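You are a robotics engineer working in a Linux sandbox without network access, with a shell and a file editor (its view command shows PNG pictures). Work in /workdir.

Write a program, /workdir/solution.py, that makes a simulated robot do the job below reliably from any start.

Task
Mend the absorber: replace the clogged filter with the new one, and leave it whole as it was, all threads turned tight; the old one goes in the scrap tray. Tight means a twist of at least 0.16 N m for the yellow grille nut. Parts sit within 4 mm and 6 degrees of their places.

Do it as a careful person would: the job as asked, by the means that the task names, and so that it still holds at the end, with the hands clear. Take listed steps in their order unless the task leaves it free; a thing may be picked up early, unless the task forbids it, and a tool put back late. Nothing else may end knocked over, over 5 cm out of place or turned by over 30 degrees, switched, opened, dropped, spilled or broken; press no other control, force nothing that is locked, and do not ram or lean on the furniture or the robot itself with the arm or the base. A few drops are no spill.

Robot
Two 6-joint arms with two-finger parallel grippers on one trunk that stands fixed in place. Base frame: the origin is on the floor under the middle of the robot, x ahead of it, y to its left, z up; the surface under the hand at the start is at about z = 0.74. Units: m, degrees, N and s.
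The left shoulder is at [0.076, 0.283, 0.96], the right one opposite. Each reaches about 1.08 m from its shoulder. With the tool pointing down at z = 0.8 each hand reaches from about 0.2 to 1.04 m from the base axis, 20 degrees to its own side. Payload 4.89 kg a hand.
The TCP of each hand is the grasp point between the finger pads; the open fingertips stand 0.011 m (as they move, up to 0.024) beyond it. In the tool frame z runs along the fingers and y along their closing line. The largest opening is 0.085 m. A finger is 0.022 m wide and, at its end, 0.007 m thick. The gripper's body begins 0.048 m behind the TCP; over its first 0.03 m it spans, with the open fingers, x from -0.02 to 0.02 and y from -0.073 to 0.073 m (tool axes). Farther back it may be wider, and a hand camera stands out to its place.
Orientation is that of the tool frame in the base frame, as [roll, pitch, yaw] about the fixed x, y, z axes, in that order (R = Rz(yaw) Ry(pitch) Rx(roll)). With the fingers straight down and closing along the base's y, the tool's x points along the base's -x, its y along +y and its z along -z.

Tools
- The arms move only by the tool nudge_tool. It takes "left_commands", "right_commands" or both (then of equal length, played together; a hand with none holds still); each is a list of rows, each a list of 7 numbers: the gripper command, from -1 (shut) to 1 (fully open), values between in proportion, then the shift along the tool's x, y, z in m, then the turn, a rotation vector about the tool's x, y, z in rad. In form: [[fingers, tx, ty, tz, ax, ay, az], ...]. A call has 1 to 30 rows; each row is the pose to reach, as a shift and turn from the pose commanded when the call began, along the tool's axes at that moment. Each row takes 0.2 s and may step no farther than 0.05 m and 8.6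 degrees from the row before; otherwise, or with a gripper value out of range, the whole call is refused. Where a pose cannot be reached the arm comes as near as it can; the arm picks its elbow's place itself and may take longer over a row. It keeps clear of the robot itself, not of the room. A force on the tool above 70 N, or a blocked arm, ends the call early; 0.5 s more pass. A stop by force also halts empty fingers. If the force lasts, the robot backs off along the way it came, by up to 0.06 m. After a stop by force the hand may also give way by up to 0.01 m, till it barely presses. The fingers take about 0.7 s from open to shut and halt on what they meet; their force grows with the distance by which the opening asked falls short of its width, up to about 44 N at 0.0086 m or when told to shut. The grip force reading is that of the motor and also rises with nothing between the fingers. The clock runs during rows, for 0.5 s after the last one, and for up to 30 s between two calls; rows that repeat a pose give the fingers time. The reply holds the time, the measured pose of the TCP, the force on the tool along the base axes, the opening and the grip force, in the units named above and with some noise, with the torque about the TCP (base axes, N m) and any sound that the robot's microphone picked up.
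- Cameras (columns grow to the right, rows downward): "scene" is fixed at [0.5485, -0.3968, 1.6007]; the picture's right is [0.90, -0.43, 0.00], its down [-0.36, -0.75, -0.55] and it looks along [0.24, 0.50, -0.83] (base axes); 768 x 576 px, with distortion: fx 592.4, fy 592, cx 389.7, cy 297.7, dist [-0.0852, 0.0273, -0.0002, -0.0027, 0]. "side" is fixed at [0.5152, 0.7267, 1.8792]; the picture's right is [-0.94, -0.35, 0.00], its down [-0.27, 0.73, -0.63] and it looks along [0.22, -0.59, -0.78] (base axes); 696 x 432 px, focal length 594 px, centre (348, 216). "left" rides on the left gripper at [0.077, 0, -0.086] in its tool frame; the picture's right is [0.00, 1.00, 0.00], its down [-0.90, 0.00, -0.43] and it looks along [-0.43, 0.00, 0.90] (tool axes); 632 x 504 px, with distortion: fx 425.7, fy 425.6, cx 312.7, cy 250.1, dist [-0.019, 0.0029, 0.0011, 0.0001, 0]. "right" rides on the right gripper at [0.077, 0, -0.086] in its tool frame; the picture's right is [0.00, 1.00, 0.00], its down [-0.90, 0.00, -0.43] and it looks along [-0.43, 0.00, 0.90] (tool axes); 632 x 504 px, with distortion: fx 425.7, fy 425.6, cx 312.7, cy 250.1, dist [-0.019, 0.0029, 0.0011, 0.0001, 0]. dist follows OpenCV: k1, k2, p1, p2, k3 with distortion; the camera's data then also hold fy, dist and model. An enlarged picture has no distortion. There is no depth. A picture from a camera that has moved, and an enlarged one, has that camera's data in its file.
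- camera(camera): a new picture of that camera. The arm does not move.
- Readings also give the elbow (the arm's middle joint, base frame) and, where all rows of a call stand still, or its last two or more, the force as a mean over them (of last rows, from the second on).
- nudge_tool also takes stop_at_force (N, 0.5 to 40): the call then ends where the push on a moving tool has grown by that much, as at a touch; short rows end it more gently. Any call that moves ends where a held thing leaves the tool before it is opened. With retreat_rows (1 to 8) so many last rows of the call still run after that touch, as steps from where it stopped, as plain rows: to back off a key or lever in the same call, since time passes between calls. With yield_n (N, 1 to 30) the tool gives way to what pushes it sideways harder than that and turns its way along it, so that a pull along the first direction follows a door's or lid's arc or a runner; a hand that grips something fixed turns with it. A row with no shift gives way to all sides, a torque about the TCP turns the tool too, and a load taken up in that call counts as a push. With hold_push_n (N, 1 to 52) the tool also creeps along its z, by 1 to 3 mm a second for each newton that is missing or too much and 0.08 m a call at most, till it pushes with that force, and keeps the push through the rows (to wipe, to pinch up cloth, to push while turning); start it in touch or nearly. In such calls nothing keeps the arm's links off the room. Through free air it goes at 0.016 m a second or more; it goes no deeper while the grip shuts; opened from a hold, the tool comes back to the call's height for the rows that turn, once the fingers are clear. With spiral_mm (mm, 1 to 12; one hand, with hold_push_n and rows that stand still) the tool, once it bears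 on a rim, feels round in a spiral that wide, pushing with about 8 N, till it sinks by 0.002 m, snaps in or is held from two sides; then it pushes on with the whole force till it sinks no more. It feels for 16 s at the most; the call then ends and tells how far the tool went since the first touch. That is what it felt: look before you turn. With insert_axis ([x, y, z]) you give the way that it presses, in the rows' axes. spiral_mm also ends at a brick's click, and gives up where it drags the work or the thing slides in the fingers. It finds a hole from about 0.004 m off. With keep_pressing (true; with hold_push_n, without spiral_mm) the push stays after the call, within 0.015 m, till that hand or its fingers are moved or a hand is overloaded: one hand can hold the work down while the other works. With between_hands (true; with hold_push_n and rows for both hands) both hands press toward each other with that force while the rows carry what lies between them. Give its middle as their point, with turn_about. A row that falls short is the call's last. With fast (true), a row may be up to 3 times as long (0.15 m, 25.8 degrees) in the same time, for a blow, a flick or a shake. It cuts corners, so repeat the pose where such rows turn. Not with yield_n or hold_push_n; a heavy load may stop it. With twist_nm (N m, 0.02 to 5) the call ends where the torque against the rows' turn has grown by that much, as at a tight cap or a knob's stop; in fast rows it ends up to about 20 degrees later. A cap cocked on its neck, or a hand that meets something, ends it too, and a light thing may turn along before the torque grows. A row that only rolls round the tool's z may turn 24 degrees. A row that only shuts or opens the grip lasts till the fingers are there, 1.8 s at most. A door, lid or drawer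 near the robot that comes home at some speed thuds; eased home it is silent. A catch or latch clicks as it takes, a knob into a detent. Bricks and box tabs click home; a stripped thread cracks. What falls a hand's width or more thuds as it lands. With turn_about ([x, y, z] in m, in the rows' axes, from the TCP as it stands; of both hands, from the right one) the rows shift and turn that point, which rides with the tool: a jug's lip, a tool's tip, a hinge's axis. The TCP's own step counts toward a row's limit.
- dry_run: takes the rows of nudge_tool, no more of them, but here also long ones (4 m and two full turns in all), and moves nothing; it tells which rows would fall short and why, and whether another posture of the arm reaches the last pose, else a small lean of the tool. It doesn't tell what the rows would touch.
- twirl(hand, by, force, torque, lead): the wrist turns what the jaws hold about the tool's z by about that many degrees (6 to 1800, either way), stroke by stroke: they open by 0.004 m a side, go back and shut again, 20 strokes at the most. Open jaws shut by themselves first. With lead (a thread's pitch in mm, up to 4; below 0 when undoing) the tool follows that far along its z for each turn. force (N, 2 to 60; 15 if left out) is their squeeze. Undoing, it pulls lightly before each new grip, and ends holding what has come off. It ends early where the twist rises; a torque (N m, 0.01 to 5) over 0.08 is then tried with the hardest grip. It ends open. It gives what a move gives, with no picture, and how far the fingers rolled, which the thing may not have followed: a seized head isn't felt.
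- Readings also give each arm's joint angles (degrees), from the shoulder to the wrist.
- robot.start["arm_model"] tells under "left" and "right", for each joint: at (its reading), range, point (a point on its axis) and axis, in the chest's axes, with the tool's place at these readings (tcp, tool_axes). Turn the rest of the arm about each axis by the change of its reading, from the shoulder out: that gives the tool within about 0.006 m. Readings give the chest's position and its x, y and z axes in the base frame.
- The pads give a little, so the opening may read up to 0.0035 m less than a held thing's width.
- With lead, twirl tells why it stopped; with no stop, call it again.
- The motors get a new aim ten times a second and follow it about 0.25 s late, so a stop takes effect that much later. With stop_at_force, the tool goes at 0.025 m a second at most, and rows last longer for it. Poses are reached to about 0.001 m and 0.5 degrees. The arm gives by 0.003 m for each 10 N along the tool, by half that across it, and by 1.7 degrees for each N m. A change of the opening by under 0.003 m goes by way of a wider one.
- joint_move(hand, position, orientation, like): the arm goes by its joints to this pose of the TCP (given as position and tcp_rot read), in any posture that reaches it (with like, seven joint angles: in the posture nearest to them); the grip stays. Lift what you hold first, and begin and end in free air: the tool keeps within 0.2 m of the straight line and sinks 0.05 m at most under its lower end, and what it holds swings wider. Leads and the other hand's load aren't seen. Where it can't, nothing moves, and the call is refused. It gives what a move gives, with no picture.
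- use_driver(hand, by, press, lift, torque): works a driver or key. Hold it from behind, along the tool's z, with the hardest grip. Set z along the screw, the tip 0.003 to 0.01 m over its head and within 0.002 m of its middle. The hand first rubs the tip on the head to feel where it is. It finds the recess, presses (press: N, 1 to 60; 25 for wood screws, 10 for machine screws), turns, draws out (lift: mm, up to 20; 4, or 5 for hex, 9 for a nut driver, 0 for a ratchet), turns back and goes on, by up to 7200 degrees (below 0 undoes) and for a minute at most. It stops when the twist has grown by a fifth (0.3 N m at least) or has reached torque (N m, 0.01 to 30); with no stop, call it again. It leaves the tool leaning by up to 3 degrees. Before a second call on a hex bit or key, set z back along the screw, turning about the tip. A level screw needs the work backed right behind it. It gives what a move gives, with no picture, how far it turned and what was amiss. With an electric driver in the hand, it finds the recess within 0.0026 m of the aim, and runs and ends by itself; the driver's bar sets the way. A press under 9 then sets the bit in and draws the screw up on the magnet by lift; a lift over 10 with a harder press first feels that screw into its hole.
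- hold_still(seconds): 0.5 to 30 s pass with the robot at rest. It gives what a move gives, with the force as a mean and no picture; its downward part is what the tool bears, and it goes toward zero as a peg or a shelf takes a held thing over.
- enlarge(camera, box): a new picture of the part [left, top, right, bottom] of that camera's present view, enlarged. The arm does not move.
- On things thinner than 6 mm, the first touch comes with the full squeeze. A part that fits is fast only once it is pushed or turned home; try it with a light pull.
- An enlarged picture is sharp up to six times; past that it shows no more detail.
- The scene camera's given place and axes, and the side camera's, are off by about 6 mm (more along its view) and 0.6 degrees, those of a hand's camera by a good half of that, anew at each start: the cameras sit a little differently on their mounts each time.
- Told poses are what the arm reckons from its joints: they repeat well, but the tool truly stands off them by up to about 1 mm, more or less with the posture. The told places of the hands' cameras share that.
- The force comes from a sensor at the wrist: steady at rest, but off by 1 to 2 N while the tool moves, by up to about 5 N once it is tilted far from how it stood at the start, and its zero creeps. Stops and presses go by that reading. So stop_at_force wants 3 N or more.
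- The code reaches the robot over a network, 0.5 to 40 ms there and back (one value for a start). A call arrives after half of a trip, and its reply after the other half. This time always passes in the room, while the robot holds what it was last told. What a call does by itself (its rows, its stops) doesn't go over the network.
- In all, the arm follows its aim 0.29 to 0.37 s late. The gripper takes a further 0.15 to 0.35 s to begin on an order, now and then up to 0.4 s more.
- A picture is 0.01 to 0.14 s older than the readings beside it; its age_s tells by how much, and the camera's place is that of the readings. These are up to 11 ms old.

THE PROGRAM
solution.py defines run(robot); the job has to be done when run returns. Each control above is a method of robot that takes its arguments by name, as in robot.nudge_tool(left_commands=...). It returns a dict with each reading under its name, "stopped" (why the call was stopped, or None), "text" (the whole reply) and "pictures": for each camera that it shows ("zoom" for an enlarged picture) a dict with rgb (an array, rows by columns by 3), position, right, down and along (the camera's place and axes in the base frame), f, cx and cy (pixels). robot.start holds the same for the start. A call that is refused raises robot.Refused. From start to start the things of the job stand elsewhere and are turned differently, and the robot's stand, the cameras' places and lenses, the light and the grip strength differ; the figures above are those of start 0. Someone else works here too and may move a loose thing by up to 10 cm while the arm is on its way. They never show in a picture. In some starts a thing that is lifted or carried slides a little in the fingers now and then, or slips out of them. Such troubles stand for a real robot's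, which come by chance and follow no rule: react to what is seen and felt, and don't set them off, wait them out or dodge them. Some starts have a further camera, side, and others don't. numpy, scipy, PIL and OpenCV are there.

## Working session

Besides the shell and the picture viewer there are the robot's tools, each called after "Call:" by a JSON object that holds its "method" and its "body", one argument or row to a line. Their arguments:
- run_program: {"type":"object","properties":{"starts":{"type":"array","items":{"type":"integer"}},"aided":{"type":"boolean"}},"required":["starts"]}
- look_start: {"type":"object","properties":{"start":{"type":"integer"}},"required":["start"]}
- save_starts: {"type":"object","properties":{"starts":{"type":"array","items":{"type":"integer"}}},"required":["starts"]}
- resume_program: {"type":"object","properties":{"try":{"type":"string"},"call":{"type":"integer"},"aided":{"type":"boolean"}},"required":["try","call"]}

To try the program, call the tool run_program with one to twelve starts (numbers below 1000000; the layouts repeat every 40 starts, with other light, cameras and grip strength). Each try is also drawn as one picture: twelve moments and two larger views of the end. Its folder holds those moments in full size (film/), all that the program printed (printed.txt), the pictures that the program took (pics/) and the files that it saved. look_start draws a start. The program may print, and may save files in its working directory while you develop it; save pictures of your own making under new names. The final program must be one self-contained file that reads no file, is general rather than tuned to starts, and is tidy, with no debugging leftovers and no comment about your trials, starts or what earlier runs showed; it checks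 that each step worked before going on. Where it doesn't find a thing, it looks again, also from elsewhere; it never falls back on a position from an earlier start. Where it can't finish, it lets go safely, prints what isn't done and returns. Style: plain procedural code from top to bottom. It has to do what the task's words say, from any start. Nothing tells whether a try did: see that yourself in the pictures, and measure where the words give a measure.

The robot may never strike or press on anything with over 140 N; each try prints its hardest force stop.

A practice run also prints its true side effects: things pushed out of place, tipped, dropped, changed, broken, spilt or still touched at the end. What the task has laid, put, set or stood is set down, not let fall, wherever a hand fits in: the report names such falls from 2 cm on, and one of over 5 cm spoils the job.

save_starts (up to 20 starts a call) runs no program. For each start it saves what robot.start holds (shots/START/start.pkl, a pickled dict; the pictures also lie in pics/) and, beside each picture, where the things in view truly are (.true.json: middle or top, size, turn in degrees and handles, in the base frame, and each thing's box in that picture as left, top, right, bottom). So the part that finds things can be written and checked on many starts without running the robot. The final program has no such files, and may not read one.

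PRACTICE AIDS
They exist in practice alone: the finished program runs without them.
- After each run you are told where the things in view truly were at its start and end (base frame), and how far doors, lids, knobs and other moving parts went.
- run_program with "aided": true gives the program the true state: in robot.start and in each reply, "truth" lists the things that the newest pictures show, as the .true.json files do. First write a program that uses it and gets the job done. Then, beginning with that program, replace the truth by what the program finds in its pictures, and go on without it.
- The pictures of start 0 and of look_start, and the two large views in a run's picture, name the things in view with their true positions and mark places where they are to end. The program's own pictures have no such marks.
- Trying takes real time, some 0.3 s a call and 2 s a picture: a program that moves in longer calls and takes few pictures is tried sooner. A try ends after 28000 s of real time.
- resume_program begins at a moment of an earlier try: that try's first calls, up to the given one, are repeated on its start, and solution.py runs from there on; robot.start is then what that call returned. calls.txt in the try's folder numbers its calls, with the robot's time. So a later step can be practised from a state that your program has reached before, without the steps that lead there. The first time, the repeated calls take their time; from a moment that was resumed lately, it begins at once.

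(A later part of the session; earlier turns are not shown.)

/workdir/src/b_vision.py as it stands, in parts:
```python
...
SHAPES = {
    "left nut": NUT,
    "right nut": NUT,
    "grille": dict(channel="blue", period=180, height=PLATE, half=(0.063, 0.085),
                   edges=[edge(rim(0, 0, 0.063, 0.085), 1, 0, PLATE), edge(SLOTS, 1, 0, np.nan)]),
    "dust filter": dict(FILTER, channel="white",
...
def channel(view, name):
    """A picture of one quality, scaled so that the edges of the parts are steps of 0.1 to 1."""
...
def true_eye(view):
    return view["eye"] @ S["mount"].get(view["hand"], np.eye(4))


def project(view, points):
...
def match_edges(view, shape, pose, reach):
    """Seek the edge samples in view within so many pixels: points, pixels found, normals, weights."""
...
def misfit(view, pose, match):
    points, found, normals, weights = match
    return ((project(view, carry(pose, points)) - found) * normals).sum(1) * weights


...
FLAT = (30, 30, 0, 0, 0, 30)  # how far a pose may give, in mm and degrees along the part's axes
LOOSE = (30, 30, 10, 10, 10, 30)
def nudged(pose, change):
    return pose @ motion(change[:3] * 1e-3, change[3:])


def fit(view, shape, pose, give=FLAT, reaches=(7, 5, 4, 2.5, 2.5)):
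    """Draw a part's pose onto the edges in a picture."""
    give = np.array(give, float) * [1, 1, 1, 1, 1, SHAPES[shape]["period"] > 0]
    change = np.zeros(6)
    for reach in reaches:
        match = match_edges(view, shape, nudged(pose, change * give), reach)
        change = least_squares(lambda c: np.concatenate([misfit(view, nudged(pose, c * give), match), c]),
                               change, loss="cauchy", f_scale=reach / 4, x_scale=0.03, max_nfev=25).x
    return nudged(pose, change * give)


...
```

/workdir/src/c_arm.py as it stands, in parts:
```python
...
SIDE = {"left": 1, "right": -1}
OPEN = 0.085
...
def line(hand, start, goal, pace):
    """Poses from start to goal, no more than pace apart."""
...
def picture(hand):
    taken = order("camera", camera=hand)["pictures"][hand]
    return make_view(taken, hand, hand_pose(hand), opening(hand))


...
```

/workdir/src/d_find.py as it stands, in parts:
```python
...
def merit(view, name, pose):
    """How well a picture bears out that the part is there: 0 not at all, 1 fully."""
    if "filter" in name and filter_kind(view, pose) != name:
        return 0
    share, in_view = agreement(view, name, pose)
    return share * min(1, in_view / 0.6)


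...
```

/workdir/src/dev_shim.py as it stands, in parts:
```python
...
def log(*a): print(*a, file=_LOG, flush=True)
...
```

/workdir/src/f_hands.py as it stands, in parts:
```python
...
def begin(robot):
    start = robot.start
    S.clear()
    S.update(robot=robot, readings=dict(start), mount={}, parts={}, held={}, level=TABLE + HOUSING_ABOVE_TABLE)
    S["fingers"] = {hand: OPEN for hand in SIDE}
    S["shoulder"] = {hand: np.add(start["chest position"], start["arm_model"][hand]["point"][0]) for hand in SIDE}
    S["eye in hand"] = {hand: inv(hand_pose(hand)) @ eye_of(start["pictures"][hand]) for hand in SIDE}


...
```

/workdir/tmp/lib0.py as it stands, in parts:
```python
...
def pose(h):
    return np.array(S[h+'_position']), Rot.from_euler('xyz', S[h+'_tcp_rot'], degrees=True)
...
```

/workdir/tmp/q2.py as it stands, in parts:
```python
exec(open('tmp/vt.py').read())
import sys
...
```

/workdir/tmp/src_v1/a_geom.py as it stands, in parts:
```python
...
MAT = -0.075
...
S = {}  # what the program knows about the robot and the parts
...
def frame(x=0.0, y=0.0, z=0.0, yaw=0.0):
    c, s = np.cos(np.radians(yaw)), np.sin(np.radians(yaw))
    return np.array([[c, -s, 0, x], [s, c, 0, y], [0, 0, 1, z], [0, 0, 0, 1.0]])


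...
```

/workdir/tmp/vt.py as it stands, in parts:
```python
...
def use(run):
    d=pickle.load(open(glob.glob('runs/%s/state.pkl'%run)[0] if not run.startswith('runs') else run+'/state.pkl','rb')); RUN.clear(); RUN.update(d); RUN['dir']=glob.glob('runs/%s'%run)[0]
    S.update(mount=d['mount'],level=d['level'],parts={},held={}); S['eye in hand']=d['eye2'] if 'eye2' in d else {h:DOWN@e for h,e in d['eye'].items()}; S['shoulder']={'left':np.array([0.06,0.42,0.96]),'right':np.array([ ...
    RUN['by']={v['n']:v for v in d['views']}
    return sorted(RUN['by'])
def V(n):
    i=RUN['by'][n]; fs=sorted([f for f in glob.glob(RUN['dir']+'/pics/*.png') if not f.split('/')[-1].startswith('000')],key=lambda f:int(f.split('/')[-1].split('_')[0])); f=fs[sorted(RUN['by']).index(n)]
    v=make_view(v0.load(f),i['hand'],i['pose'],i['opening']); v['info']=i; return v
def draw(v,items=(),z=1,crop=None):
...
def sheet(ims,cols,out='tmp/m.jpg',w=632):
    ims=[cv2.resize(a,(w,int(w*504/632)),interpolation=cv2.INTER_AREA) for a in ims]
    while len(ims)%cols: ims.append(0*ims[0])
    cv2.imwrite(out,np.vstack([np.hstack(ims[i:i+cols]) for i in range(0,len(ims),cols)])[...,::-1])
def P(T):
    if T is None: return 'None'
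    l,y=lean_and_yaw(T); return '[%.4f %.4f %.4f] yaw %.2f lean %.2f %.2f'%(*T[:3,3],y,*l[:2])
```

```bash
cd /workdir && cat > tmp/f.sh <<'E'
#!/bin/sh
# f.sh RUN FROM TO : compact log between call numbers
awk -v a=$2 -v b=$3 '/^   [0-9]+ /{n=$1} n>=a && n<=b' runs/$1/log.txt | grep -v '^> \|^< loc\|^  nominal' | sed -e "s/{'stop_at_force': \([0-9]*\)}/f\1/" -e 's/STOP stopped in row \([0-9]*\) ([a-z ]*): /STOP r\1 /' -e 's/; the commanded.*//' -e 's/ q6 [-0-9]*//' -e 's/ nominal .*//' | cut -c1-165
E
chmod +x tmp/f.sh; tmp/f.sh 020_start25 191 268 | grep -v ' n3 .*w0.012.  $' | head -75
```

```text
   191 t413 l n17 [0.5014 0.4509 1.0504] yaw -0.0 lean 0.0 -0.0 F[-0.2, -0.3, 0.0] Tz-0.02 w0.0847  
   192 t416 r n15 [0.8721 -0.0624 0.9171] yaw 0.2 lean -0.0 -0.0 F[-0.3, 0.1, -0.1] Tz0.01 w0.0852  
   193 picture right
  recognise new filter r 0.12 [0.9550 -0.0259 0.7708] yaw -0.2 lean 0.0 0.0 [0.98 1.  ] T[0.955, -0.025, 0.761] yaw -90.0 tilt 0 1.9s
  plan new filter housing ('left', '[-0.0360 0.0000 0.0157] yaw 0.0 lean 0.0 -15.0', 0.012, '[0.8701 0.1695 0.8088] yaw -0.3 lean 0.0 0.0')
   194 t421 r n17 [0.4981 -0.4485 1.0503] yaw -0.3 lean 0.2 -0.0 F[-0.3, -0.3, 0.6] Tz-0.01 w0.0852  
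   195 t424 l n13 [0.8688 0.1689 0.9476] yaw -0.5 lean 0.0 0.2 F[-0.5, -0.1, -0.1] Tz-0.02 w0.0847  
   196 picture left
  recognise housing r 0.12 [0.8698 0.1697 0.8278] yaw -0.4 lean 0.0 0.0 [0.99 1.  ] T[0.87, 0.17, 0.795] yaw -90.0 tilt 0 0.9s
   197 t428 l n10 [0.9193 -0.0259 0.8468] yaw -0.3 lean -0.3 -15.2 F[-0.6, -0.3, 0.6] Tz-0.02 w0.0305  
   198 picture left
   199 t429 l n3 [0.9183 -0.0253 0.8113] yaw -0.1 lean -0.0 -15.0 F[-0.6, 0.5, 1.4] Tz-0.05 w0.0305  
   200 t432 l n9 [0.9195 -0.0256 0.7868] yaw -0.1 lean -0.0 -15.0 F[0.0, 0.6, 1.2] Tz-0.04 w0.0305 f5 
   202 t436 l n6 [0.9194 -0.0251 0.8113] yaw -0.1 lean -0.0 -14.9 F[-0.4, 0.6, -0.5] Tz-0.05 w0.0120 f12 
   203 t439 l n15 [0.8342 0.1691 0.8921] yaw -0.6 lean -0.3 -14.9 F[-0.6, 0.2, 0.1] Tz-0.02 w0.0120  
   204 picture left
  true in hand new filter [ 0.0279  0.0003 -0.0344] yaw -91.0 tilt 0
< in_hand [0.0303 0.0000 -0.0244] yaw -0.4 lean -0.3 15.0
  agreement [0.81 0.41]
   205 t441 l n5 [0.8340 0.1701 0.8714] yaw 0.3 lean 0.8 -15.0 F[-0.4, 0.0, 0.5] Tz-0.03 w0.0120 f6 
   207 t448 l n22 [0.8349 0.1699 0.8303] yaw -0.2 lean -0.1 -15.6 F[-0.6, -0.2, 2.8] Tz-0.04 w0.0120 f4 
   208 t449 l n5 [0.8339 0.1701 0.8297] yaw 0.3 lean 0.5 -15.1 F[-0.8, 0.4, 0.6] Tz-0.05 w0.0120 f4 STOP r3 touch
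   210 t451 l n6 [0.8345 0.1695 0.8288] yaw 0.3 lean 0.6 -14.9 F[-0.7, 0.1, 1.8] Tz-0.05 w0.0120 f4 STOP r3 touch
   212 t453 l n5 [0.8348 0.1697 0.8286] yaw -0.0 lean 0.5 -15.0 F[0.1, 0.4, 1.1] Tz-0.04 w0.0120 f4 STOP r3 touch
   214 t456 l n5 [0.8348 0.1695 0.8278] yaw 0.1 lean 0.4 -14.8 F[-0.5, -0.2, 0.2] Tz-0.03 w0.0120 f4 STOP r3 touch
   216 t460 l n14 [0.8349 0.1699 0.8908] yaw -0.0 lean 0.5 -14.8 F[-0.4, 0.2, -0.3] Tz-0.04 w0.0120  
   217 picture left
  true in hand new filter [ 0.0271 -0.0001 -0.0349] yaw -90.0 tilt 2
< in_hand [0.0299 0.0000 -0.0255] yaw 0.0 lean 0.1 16.4
  agreement [0.74 0.42]
   218 t463 l n4 [0.8350 0.1699 0.8715] yaw -0.4 lean -0.3 -16.4 F[0.0, 0.2, 0.5] Tz-0.05 w0.0120 f6 
   220 t466 l n22 [0.8352 0.1699 0.8615] yaw -0.5 lean -0.3 -16.4 F[-0.7, 0.2, 0.7] Tz-0.04 w0.0120 f4 STOP r7 touch
   222 t468 l n21 [0.8343 0.1698 0.8591] yaw -0.4 lean 0.1 -16.7 F[-1.9, 0.5, -0.2] Tz0.01 w0.0120 f4 STOP r4 touch
   224 t471 l n20 [0.8349 0.1702 0.8590] yaw -0.3 lean -0.4 -16.7 F[-3.3, -0.2, 1.9] Tz-0.12 w0.0120 f4 STOP r4 touch
   226 t473 l n20 [0.8351 0.1701 0.8589] yaw -0.2 lean -0.4 -16.8 F[-3.8, -1.3, 2.4] Tz0.05 w0.0120 f4 STOP r3 touch
   228 t478 l n20 [0.8355 0.1699 0.8317] yaw -0.3 lean -0.6 -16.9 F[-1.7, 0.2, 1.9] Tz0.02 w0.0120 f4 STOP r17 touch
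   230 t481 l n6 [0.8351 0.1697 0.8308] yaw -0.2 lean -0.4 -16.1 F[-0.2, 0.3, 0.6] Tz-0.02 w0.0120 f4 STOP r3 touch
   232 t485 l n14 [0.8358 0.1704 0.8905] yaw -0.8 lean -0.2 -16.5 F[-0.6, 0.4, 0.1] Tz-0.06 w0.0120  
   233 picture left
  true in hand new filter [ 0.0303  0.0001 -0.0251] yaw -91.0 tilt 18
< in_hand [0.0391 0.0002 -0.0185] yaw -0.2 lean -0.1 3.9
  agreement [0.82 0.34]
   234 t487 l n5 [0.8274 0.1694 0.8724] yaw 0.2 lean -0.2 -4.3 F[0.2, -0.1, -1.0] Tz-0.03 w0.0120 f6 
   236 t490 l n22 [0.8280 0.1697 0.8641] yaw 0.1 lean -0.1 -4.1 F[-0.4, -0.7, 0.4] Tz-0.01 w0.0120 f4 STOP r7 touch
   238 t493 l n22 [0.8279 0.1697 0.8641] yaw 0.1 lean -0.1 -4.1 F[-0.2, 0.0, 2.1] Tz-0.01 w0.0120 f4 STOP r3 touch
   240 t495 l n22 [0.8278 0.1698 0.8641] yaw 0.2 lean -0.1 -4.1 F[-0.4, -0.2, 1.6] Tz-0.03 w0.0120 f4 STOP r3 touch
   242 t497 l n22 [0.8276 0.1698 0.8640] yaw 0.1 lean -0.1 -3.8 F[0.0, -0.9, 1.1] Tz-0.01 w0.0120 f4 STOP r3 touch
   244 t500 l n7 [0.8282 0.1694 0.8900] yaw -0.4 lean 0.1 -4.2 F[0.3, -0.6, -1.4] Tz-0.03 w0.0120  
   245 picture left
  true in hand new filter [ 0.03   -0.0002 -0.0253] yaw -90.0 tilt 5
< in_hand [0.0419 0.0004 -0.0164] yaw -0.5 lean -0.8 0.9
  agreement [0.85 0.3 ]
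   246 t502 l n4 [0.8283 0.1709 0.8719] yaw 0.0 lean 1.0 -0.8 F[0.3, 0.3, -0.3] Tz-0.03 w0.0120 f6 
   248 t505 l n22 [0.8281 0.1710 0.8629] yaw 0.0 lean 0.8 -0.7 F[-0.4, 0.1, -1.0] Tz-0.02 w0.0120 f4 STOP r7 touch
   250 t508 l n22 [0.8274 0.1706 0.8626] yaw 0.0 lean 0.7 -0.6 F[0.0, 0.0, 0.7] Tz-0.01 w0.0120 f4 STOP r3 touch
   252 t510 l n22 [0.8272 0.1706 0.8628] yaw 0.0 lean 0.7 -0.9 F[0.1, 0.1, 0.4] Tz-0.03 w0.0120 f4 STOP r3 touch
   254 t512 l n22 [0.8280 0.1700 0.8627] yaw 0.0 lean 0.7 -0.9 F[-0.5, 0.1, 0.5] Tz-0.02 w0.0120 f4 STOP r3 touch
   256 t516 l n7 [0.8282 0.1706 0.8897] yaw 0.0 lean 0.9 -1.0 F[-0.1, 0.3, -1.0] Tz-0.03 w0.0120  
   257 picture left
  true in hand new filter [ 0.0304  0.     -0.0252] yaw -90.0 tilt 2
< in_hand [0.0298 0.0005 -0.0151] yaw -0.5 lean -1.6 -0.8
  agreement [0.93 0.38]
   258 t517 l n5 [0.8399 0.1675 0.8721] yaw 0.2 lean 1.9 0.7 F[-0.3, -0.4, -0.1] Tz-0.02 w0.0120 f6 
   260 t522 l n22 [0.8400 0.1679 0.8478] yaw -0.0 lean 2.0 0.9 F[0.1, 0.7, -0.9] Tz-0.03 w0.0120 f4 STOP r14 touch
   262 t525 l n14 [0.8400 0.1682 0.8400] yaw 0.1 lean 1.7 1.0 F[-0.2, 0.1, -1.0] Tz-0.05 w0.0120 f4 STOP r6 touch
   264 t529 l n11 [0.8400 0.1682 0.8254] yaw 0.2 lean 1.6 0.9 F[-0.4, -0.1, -0.2] Tz-0.02 w0.0120 f4 STOP r10 touch
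   265 t530 l n3 [0.8400 0.1682 0.8255] yaw 0.2 lean 1.6 0.9 F[-0.27, -0.38, -0.25] Tz-0.02 w0.0300  
   266 t532 l n5 [0.8401 0.1682 0.8556] yaw 0.1 lean 1.6 0.9 F[-0.2, -0.2, -0.1] Tz-0.03 w0.0305  
< put True
   267 t534 l n5 [0.8690 0.1699 0.9288] yaw 0.1 lean 0.0 -0.0 F[-0.1, -0.1, -0.3] Tz-0.03 w0.0847  
   268 picture left
  recognise new filter r 0.12 [0.8693 0.1686 0.8088] yaw -0.2 lean 0.0 0.0 [0.99 1.  ] T[0.87, 0.169, 0.799] yaw -90.0 tilt 0 0.6s
< in_place True
snapshot 268 dust filter housing
```

```bash
cd /workdir && tmp/f.sh 020_start21 331 346 | tail -12; tmp/f.sh 020_start2 240 248; tmp/f.sh 020_start32 354 366; tmp/f.sh 020_start31 203 222 | cut -c1-130
```

```text
   340 t651 l n3 [0.8129 0.5719 0.7847] yaw 0.3 lean -0.0 0.2 F[1.02, 0.15, -0.38] Tz-0.02 w0.0120  
   341 t653 l n6 [0.8128 0.5716 0.8090] yaw 0.3 lean -0.0 0.2 F[0.9, -0.2, -0.9] Tz-0.02 w0.0120 f12 
   342 t656 l n20 [0.8635 0.4063 0.8971] yaw 0.3 lean -0.1 0.2 F[1.0, 0.8, -1.4] Tz-0.02 w0.0000  STOP r12 the held thing left the tool
      | heard: thud
! put the dust filter has slipped out of the fingers
   343 t658 l n3 [0.8623 0.4088 0.8977] yaw 0.2 lean -0.0 0.2 F[0.93, 0.01, -0.8] Tz0.01 w0.0180  
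   344 t659 l n5 [0.8620 0.4086 0.9274] yaw 0.2 lean -0.0 0.2 F[1.1, 0.1, -0.8] Tz-0.02 w0.0180  
snapshot 344 dust filter housing
   345 t661 l n2 [0.8639 0.4064 0.9181] yaw 0.2 lean 0.2 0.0 F[1.0, 0.3, -0.8] Tz0.0 w0.0852  
   346 picture left
  recognise dust filter r 0.12 [0.8370 0.4813 0.7705] yaw 178.1 lean 0.0 0.0 [0.73 1.  ] T[0.838, 0.481, 0.763] yaw -92.0 tilt 2 2.1s
  plan dust filter housing ('left', '[0.0000 0.0000 0.0136] yaw 0.0 lean 0.0 0.0', 0.012, '[0.9198 0.2198 0.8265] yaw 0.2 lean 0.0 0.0')
   240 picture left
   241 t530 l n3 [0.8554 0.3487 0.8073] yaw -89.7 lean -0.2 0.1 F[-0.6, -0.1, -0.2] Tz0.01 w0.0312  
   242 t533 l n9 [0.8548 0.3499 0.7811] yaw -89.7 lean -0.3 0.1 F[-0.3, 0.0, 0.0] Tz0.02 w0.0312 f5 
   243 t534 l n3 [0.8547 0.3499 0.7812] yaw -89.7 lean 0.2 -0.1 F[-0.49, 0.09, 0.01] Tz-0.05 w0.0132  
   244 t536 l n6 [0.8547 0.3497 0.8060] yaw -89.7 lean 0.2 -0.1 F[-0.3, -0.5, -0.8] Tz0.0 w0.0000 f12 
! pick the grille did not come up with the fingers
   245 t538 l n3 [0.8547 0.3497 0.8061] yaw -89.7 lean 0.2 -0.1 F[-0.39, -0.36, -0.78] Tz0.0 w0.0180  
   246 t540 l n5 [0.8550 0.3505 0.8363] yaw -89.7 lean 0.2 -0.1 F[-0.2, -0.2, -0.6] Tz0.01 w0.0180  
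snapshot 246 grille housing
   247 t544 l n17 [0.8551 0.3501 0.9167] yaw -0.2 lean 0.0 -0.0 F[-0.7, -0.2, -0.4] Tz0.0 w0.0852  
   248 picture left
  recognise grille r 0.12 [0.8542 0.3498 0.7556] yaw 0.2 lean 0.0 0.0 [0.99 1.  ] T[0.855, 0.35, 0.762] yaw -90.0 tilt 0 0.8s
  plan grille housing ('left', '[0.0000 0.0000 0.0261] yaw -90.0 lean 0.0 0.0', 0.0128, '[0.8193 0.0702 0.8306] yaw 0.0 lean 0.0 0.0')
   354 t752 l n4 [0.8705 0.1413 0.8711] yaw 140.2 lean -0.1 -0.0 F[0.2, 0.3, 0.2] Tz0.04 w0.0271  
   355 t754 l n3 [0.8706 0.1413 0.8711] yaw 140.2 lean -0.1 -0.0 F[0.48, 0.22, 0.17] Tz0.04 w0.0271  
   356 t755 l n3 [0.8706 0.1413 0.8711] yaw 140.2 lean -0.1 -0.0 F[0.38, 0.27, 0.12] Tz0.04 w0.0271  
   357 t756 l n7 [0.8703 0.1423 0.8629] yaw 140.2 lean -0.1 0.2 F[0.4, 2.5, -3.0] Tz0.06 w0.0267 f4 STOP r5 touch
   358 t758 l n3 [0.8704 0.1418 0.8633] yaw 140.2 lean 0.1 0.2 F[0.26, 0.4, -0.25] Tz0.05 w0.0267  
   359 t761 l n14 [0.8711 0.1417 0.8630] yaw -159.7 lean 0.2 -0.0 F[0.5, 0.1, -0.5] Tz0.03 w0.0267 {'twist_nm': 0.1} 
   360 t762 l n3 [0.8711 0.1418 0.8649] yaw -160.0 lean 0.2 -0.0 F[0.25, 0.32, -0.57] Tz0.03 w0.0267  
   361 t764 l n3 [0.8712 0.1419 0.8657] yaw -160.1 lean 0.1 -0.1 F[0.38, 0.32, -0.52] Tz0.03 w0.0267  
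   362 t765 l n3 [0.8712 0.1417 0.8678] yaw -160.1 lean 0.1 -0.1 F[0.43, 0.23, -0.36] Tz0.04 w0.0267  
   363 t770 l n22 [0.8704 0.1422 0.8980] yaw -1.9 lean -0.1 0.1 F[0.3, 0.0, 0.0] Tz0.04 w0.0267  
   364 t775 l n21 [0.8701 0.1422 0.8922] yaw 139.9 lean -0.1 -0.0 F[0.4, 0.1, 0.0] Tz0.03 w0.0267  
   365 picture left
  true in hand left nut [-0.      0.0002 -0.0142] yaw -145.0 tilt 0
< in_hand [0.0052 -0.0008 -0.0097] yaw -0.0 lean 0.0 0.0
  agreement [0.71 0.76]
< find_stud [0.8704 0.1424 0.8476] yaw 0.0 lean 0.0 0.0
! start_thread the left nut has slid in the fingers
! screw_on the left nut has slid in the fingers
   366 t780 l n22 [0.7329 0.1102 0.8683] yaw -0.1 lean 0.1 0.2 F[0.3, -0.5, 0.0] Tz0.02 w0.0267  
   203 picture right
  true in hand new filter [ 0.0152  0.0004 -0.0299] yaw -90.0 tilt 0
< in_hand [0.0165 -0.0001 -0.0196] yaw 0.2 lean 0.2 14.9
  agreement [0.87 0.47]
   204 t438 r n5 [0.8497 0.1194 0.8707] yaw -0.2 lean -0.1 -14.9 F[0.3, 0.4, -0.5] Tz-0.05 w0.0120 f6 
   205 t439 r n3 [0.8497 0.1194 0.8709] yaw -0.2 lean -0.1 -14.9 F[0.39, 0.75, -0.54] Tz-0.07 w0.0120  
   206 t441 r n22 [0.8494 0.1194 0.8600] yaw -0.2 lean -0.1 -14.9 F[0.2, 0.9, -0.3] Tz-0.07 w0.0120 f4 STOP r8 touch
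   207 t442 r n3 [0.8492 0.1193 0.8592] yaw -0.2 lean 0.0 -15.0 F[-1.26, 0.27, 0.65] Tz-0.04 w0.0120  
   208 t443 r n21 [0.8491 0.1195 0.8581] yaw -0.2 lean -0.1 -14.8 F[0.1, 0.7, -1.2] Tz-0.06 w0.0120 f4 STOP r3 touch
   209 t445 r n3 [0.8493 0.1193 0.8585] yaw -0.1 lean -0.0 -14.7 F[-2.86, 1.12, -0.14] Tz-0.01 w0.0120  
   210 t446 r n21 [0.8493 0.1196 0.8522] yaw -0.2 lean -0.1 -14.9 F[-0.8, 0.4, -0.6] Tz-0.02 w0.0120 f4 STOP r5 touch
   211 t447 r n3 [0.8495 0.1201 0.8510] yaw -0.1 lean -0.0 -14.8 F[-3.06, 0.62, 0.18] Tz-0.01 w0.0120  
   212 t449 r n17 [0.8494 0.1193 0.8453] yaw -0.1 lean 0.1 -14.8 F[0.0, 0.2, -0.6] Tz-0.05 w0.0120 f4 STOP r5 touch
   213 t450 r n3 [0.8492 0.1201 0.8446] yaw -0.2 lean -0.4 -14.8 F[-3.6, 0.49, 0.5] Tz0.15 w0.0120  
   214 t452 r n14 [0.8494 0.1192 0.8409] yaw -0.3 lean -0.5 -14.8 F[-0.4, 0.5, -0.9] Tz-0.04 w0.0120 f4 STOP r4 touch
   215 t453 r n3 [0.8495 0.1192 0.8402] yaw -0.2 lean -0.3 -15.0 F[-3.33, 1.07, 0.05] Tz-0.08 w0.0120  
   216 t454 r n11 [0.8493 0.1188 0.8332] yaw -0.1 lean -0.2 -15.1 F[-0.9, 0.8, -0.9] Tz-0.03 w0.0120 f4 STOP r6 touch
   217 t456 r n3 [0.8494 0.1191 0.8331] yaw -0.1 lean -0.2 -15.1 F[-2.94, 0.06, -0.06] Tz-0.01 w0.0120  
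   218 t458 r n8 [0.8491 0.1186 0.8245] yaw -0.1 lean -0.2 -15.1 F[0.7, 1.3, 1.0] Tz0.0 w0.0120 f4 STOP r7 touch
   219 t459 r n3 [0.8491 0.1186 0.8245] yaw -0.1 lean -0.2 -15.1 F[0.29, 0.88, 0.6] Tz-0.07 w0.0300  
   220 t461 r n5 [0.8496 0.1185 0.8544] yaw -0.1 lean -0.2 -15.1 F[0.4, 0.9, 0.0] Tz-0.1 w0.0300  
< put True
   221 t466 r n22 [0.4974 -0.4477 1.0499] yaw -0.4 lean 0.1 0.2 F[0.1, 1.1, -0.1] Tz0.0 w0.0300  
   222 t469 l n14 [0.8697 0.1196 0.9280] yaw 0.1 lean 0.3 0.2 F[0.5, 0.2, 0.3] Tz0.01 w0.0848  
```

```bash
cd /workdir; ls shots/0/pics; python - <<'E'
import cv2,glob,json,numpy as np
ims=[]
for r in ('020_start11','020_start20'):
    f=sorted(glob.glob('runs/%s/film/*.png'%r))[-1]; im=cv2.imread(f); print(f,im.shape); ims.append(im)
cv2.imwrite('tmp/m.jpg',np.hstack(ims))
E
```

```text
000_left.json
000_left.png
000_left.true.json
000_right.json
000_right.png
000_right.true.json
000_scene.json
000_scene.png
000_scene.true.json
000_side.json
000_side.png
000_side.true.json
runs/020_start11/film/11_1540s.png (400, 640, 3)
runs/020_start20/film/11_1409s.png (400, 640, 3)
```

View /workdir/tmp/m.jpg

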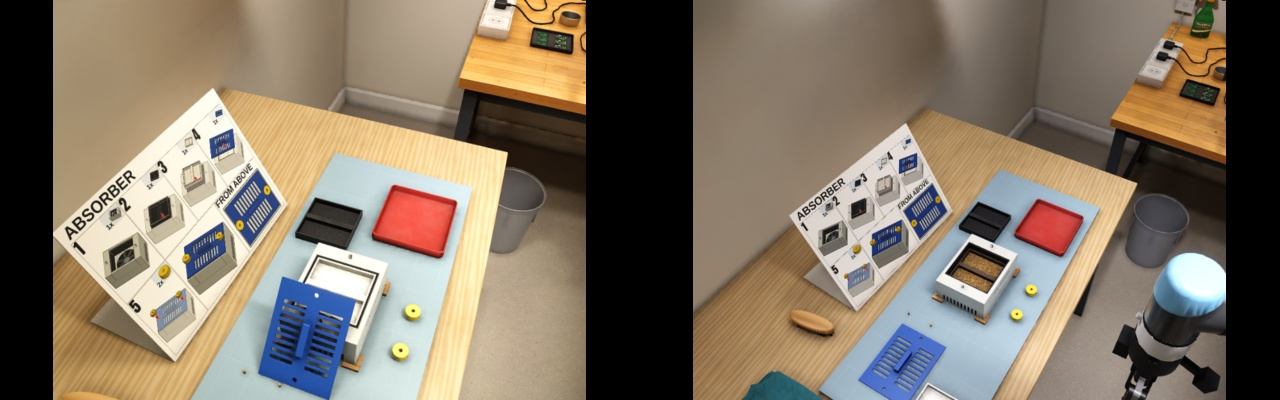

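```bash
cd /workdir && cp -r src tmp/src_020 && python - <<'E'
p='src/b_vision.py'; s=open(p).read()
s=s.replace('''def fit(view, shape, pose, give=FLAT, reaches=(7, 5, 4, 2.5, 2.5)):
    """Draw a part's pose onto the edges in a picture."""
    give = np.array(give, float) * [1, 1, 1, 1, 1, SHAPES[shape]["period"] > 0]
    change = np.zeros(6)
    for reach in reaches:
        match = match_edges(view, shape, nudged(pose, change * give), reach)
        change = least_squares(lambda c: np.concatenate([misfit(view, nudged(pose, c * give), match), c]),
                               change, loss="cauchy", f_scale=reach / 4, x_scale=0.03, max_nfev=25).x
    return nudged(pose, change * give)
''','''def fit(views, shape, pose, give=FLAT, reaches=(7, 5, 4, 2.5, 2.5)):
    """Draw a part's pose onto the edges in one or more pictures."""
    def misfits(change):
        moved = nudged(pose, change * give)
        return np.concatenate([misfit(view, moved, match) for view, match in zip(views, matches)] + [change])

    give = np.array(give, float) * [1, 1, 1, 1, 1, SHAPES[shape]["period"] > 0]
    change = np.zeros(6)
    for reach in reaches:
        matches = [match_edges(view, shape, nudged(pose, change * give), reach) for view in views]
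        change = least_squares(misfits, change, loss="cauchy", f_scale=reach / 4, x_scale=0.03, max_nfev=25).x
    return nudged(pose, change * give)
''')
s+='''

# ---------------------------------------------------------------- parts that have fallen

WAYS = 16  # directions in a picture that edges are sorted by


def corners(shape):
    half_x, half_y = SHAPES[shape]["half"]
    return np.array(list(product((-half_x, half_x), (-half_y, half_y), (0, -SHAPES[shape]["height"]))))


def edge_maps(view, shape, reach):
    """For each direction, how clearly an edge that falls that way runs within so many pixels."""
    slopes = np.array(np.gradient(cv2.GaussianBlur(channel(view, SHAPES[shape]["channel"]), (0, 0), 0.7)))
    slopes *= view["clear"] / (np.hypot(*slopes) + 0.01)
    maps = []
    for angle in np.arange(WAYS) * 2 * np.pi / WAYS:
        fall = np.maximum(-np.cos(angle) * slopes[1] - np.sin(angle) * slopes[0], 0).astype(np.float32) ** 6
        stroke = cv2.line(np.zeros((15, 15), np.float32), *(np.round(7 + np.outer((7, -7), (-np.sin(angle), np.cos(angle)))).astype(int)), 1)
        fall = cv2.filter2D(fall, -1, stroke / stroke.sum()) ** 2
        maps.append(cv2.GaussianBlur(cv2.dilate(fall, np.ones((2 * reach + 1,) * 2)), (0, 0), reach / 2))
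    return np.array(maps)


def rough_merits(view, shape, poses, maps, count):
    """For many poses at once: how much of so many edge samples the maps bear out."""
    edges = np.vstack(SHAPES[shape]["edges"])
    edges = edges[np.linspace(0, len(edges) - 1, count).astype(int)]
    turns, places = poses[:, :3, :3], poses[:, None, :3, 3]
    eyes = (true_eye(view)[:3, 3] - places) @ turns
    depths = np.where(((eyes - edges[:, :3]) * edges[:, 3:6]).sum(2) > 0, edges[:, 8], edges[:, 7])
    points = edges[:, :3] @ turns.transpose(0, 2, 1) + places - np.nan_to_num(depths)[..., None] * poses[:, None, :3, 2]
    pixels = project(view, points)
    along = project(view, points + 1e-3 * np.cross(edges[:, 3:6], [0, 0, 1]) @ turns.transpose(0, 2, 1)) - pixels
    ways = (np.arctan2(-along[..., 0], along[..., 1]) * WAYS / (2 * np.pi) + WAYS / 2 * (edges[:, 6] < 0)).round().astype(int)
    u, v = np.moveaxis(np.clip(pixels, 0, np.array(maps.shape[:0:-1]) - 1).round().astype(int), 2, 0)
    found = np.maximum(maps[ways % WAYS, v, u], maps[(ways + WAYS // 2) % WAYS, v, u] * (np.abs(edges[:, 6]) < 1))
    shown = ~np.isnan(depths)
    return (found * shown).sum(1) / shown.sum(1)


def scatter(shape, around, radius, count):
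    """Random poses, level or leaning, in which a part may have come to rest within a radius of a pose."""
    chance = S["chance"]
    tilts = chance.uniform(0, 70, count) * (chance.random(count) < 0.85)
    poses = np.tile(np.eye(4), (count, 1, 1))
    poses[:, :3, :3] = Rotation.from_euler("zxz", np.column_stack([chance.uniform(0, 360, count), tilts, chance.uniform(0, 360, count)]), degrees=True).as_matrix()
    poses[:, :2, 3] = around[:2, 3] + chance.uniform(-radius, radius, (count, 2))
    floors = S["level"] + MAT * np.minimum(chance.uniform(-0.1, 2, count), 1)
    poses[:, 2, 3] = floors - (poses[:, 2, :3] @ corners(shape).T).min(1)
    return poses


def shaken(view, poses, size):
    """The poses, each moved at random by about so many mm and degrees, and most along the line of sight."""
    steps = S["chance"].normal(0, size, (len(poses), 7))
    sight = poses[:, :3, 3] - true_eye(view)[:3, 3]
    moved = poses.copy()
    moved[:, :3, :3] = poses[:, :3, :3] @ Rotation.from_rotvec(steps[:, :3] * (1.5, 1.5, 0.8), degrees=True).as_matrix()
    moved[:, :3, 3] += 0.0008 * steps[:, 3:6] + 0.01 * steps[:, 6:] * sight
    return moved


def search_fallen(view, shape, around, radius):
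    """The likeliest poses of a part, level or leaning: the best of many random ones, improved step by step."""
    maps = edge_maps(view, shape, 6)
    poses = []
    for _ in range(20):
        some = scatter(shape, around, radius, 20000)
        poses.append(some[rough_merits(view, shape, some, maps, 40).argsort()[-100:]])
    poses = np.vstack(poses)
    for reach, keep in ((5, 400), (3, 80), (1, 6)):
        maps = edge_maps(view, shape, reach)
        merits = rough_merits(view, shape, poses, maps, 90)
        for _ in range(60000 // max(len(poses), 300)):
            moved = shaken(view, poses, S["chance"].uniform(0.15, 0.6) * (reach + 1))
            new = rough_merits(view, shape, moved, maps, 90)
            poses[new > merits], merits = moved[new > merits], np.maximum(merits, new)
        poses = poses[merits.argsort()[::-1][:keep]]
    return list(poses)
'''
open(p,'w').write(s)
import re
for p in ('src/d_find.py','src/f_hands.py'):
    s=open(p).read(); s=re.sub(r'(?<![a-z])fit\(view,','fit([view],',s); 
    s=s.replace('''S["fingers"] = {hand: OPEN for hand in SIDE}''','''S["chance"] = np.random.default_rng(0)
    S["fingers"] = {hand: OPEN for hand in SIDE}''')
    open(p,'w').write(s)
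p='tmp/vt.py'; s=open(p).read()
s=s.replace("S.update(mount=d['mount'],","S.update(chance=np.random.default_rng(0),mount=d['mount'],"); open(p,'w').write(s)
E
cat > tmp/q1.py <<'E'
exec(open('tmp/vt.py').read())
ims=[]
for run,n,name,around in (('020_start11',157,'grille',frame(.895,.42,.76)),('020_start11',164,'grille',frame(.895,.42,.76)),('020_start20',187,'clogged filter',frame(.90,.16,.76)),('020_start21',220,'new filter',frame(.90,.16,.76)),('020_start21',346,'dust filter',frame(.86,.41,.76)),('020_start20',187,'new filter',frame(.95,.1,.76))):
    use(run); v=V(n); t=time.time()
    c=search_fallen(v,name,around,0.16); t1=time.time()-t
    r=[fit([v],name,p,LOOSE) for p in c]; m=[merit(v,name,p) for p in r]
    print(run,n,name,'%.1fs'%t1,np.round(m,2),P(r[np.argmax(m)]),[(t['centre'],t['tilt']) for t in v['info']['truth'] if name in t['name'] and 'nut' not in t['name']],flush=True)
    ims.append(draw(v,[(name,r[np.argmax(m)])]))
sheet(ims,3)
E
python tmp/q1.py
```

```text
020_start11 157 grille 5.9s [0.94 0.94 0.94 0.94 0.94 0.94] [0.8853 0.3208 0.8170] yaw 179.94 lean -47.73 0.29 [([0.885, 0.326, 0.822], 48)]
020_start11 164 grille 5.7s [0.82 0.75 0.85 0.69 0.7  0.66] [1.0430 0.3742 0.6857] yaw 133.95 lean -43.77 30.28 [([0.885, 0.326, 0.822], 48)]
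020_start20 187 clogged filter 5.9s [0 0 0 0 0 0] [0.9943 0.2132 0.7999] yaw 90.19 lean -0.81 58.45 [([0.92, 0.22, 0.799], 0)]
020_start21 220 new filter 5.9s [0.54 0.83 0.81 0.47 0.77 0.  ] [0.9633 0.1424 0.7398] yaw -139.38 lean 78.12 -0.16 [([0.911, 0.232, 0.836], 0)]
020_start21 346 dust filter 6.0s [1. 1. 1. 1. 1. 1.] [0.8370 0.4807 0.7726] yaw -2.20 lean 0.33 -1.99 [([0.838, 0.481, 0.763], 2)]
020_start20 187 new filter 6.0s [0.72 0.54 0.74 0.6  0.59 0.65] [0.9934 0.2156 0.8013] yaw 89.31 lean -0.82 58.47 [([1.005, 0.025, 0.761], 0)]
```

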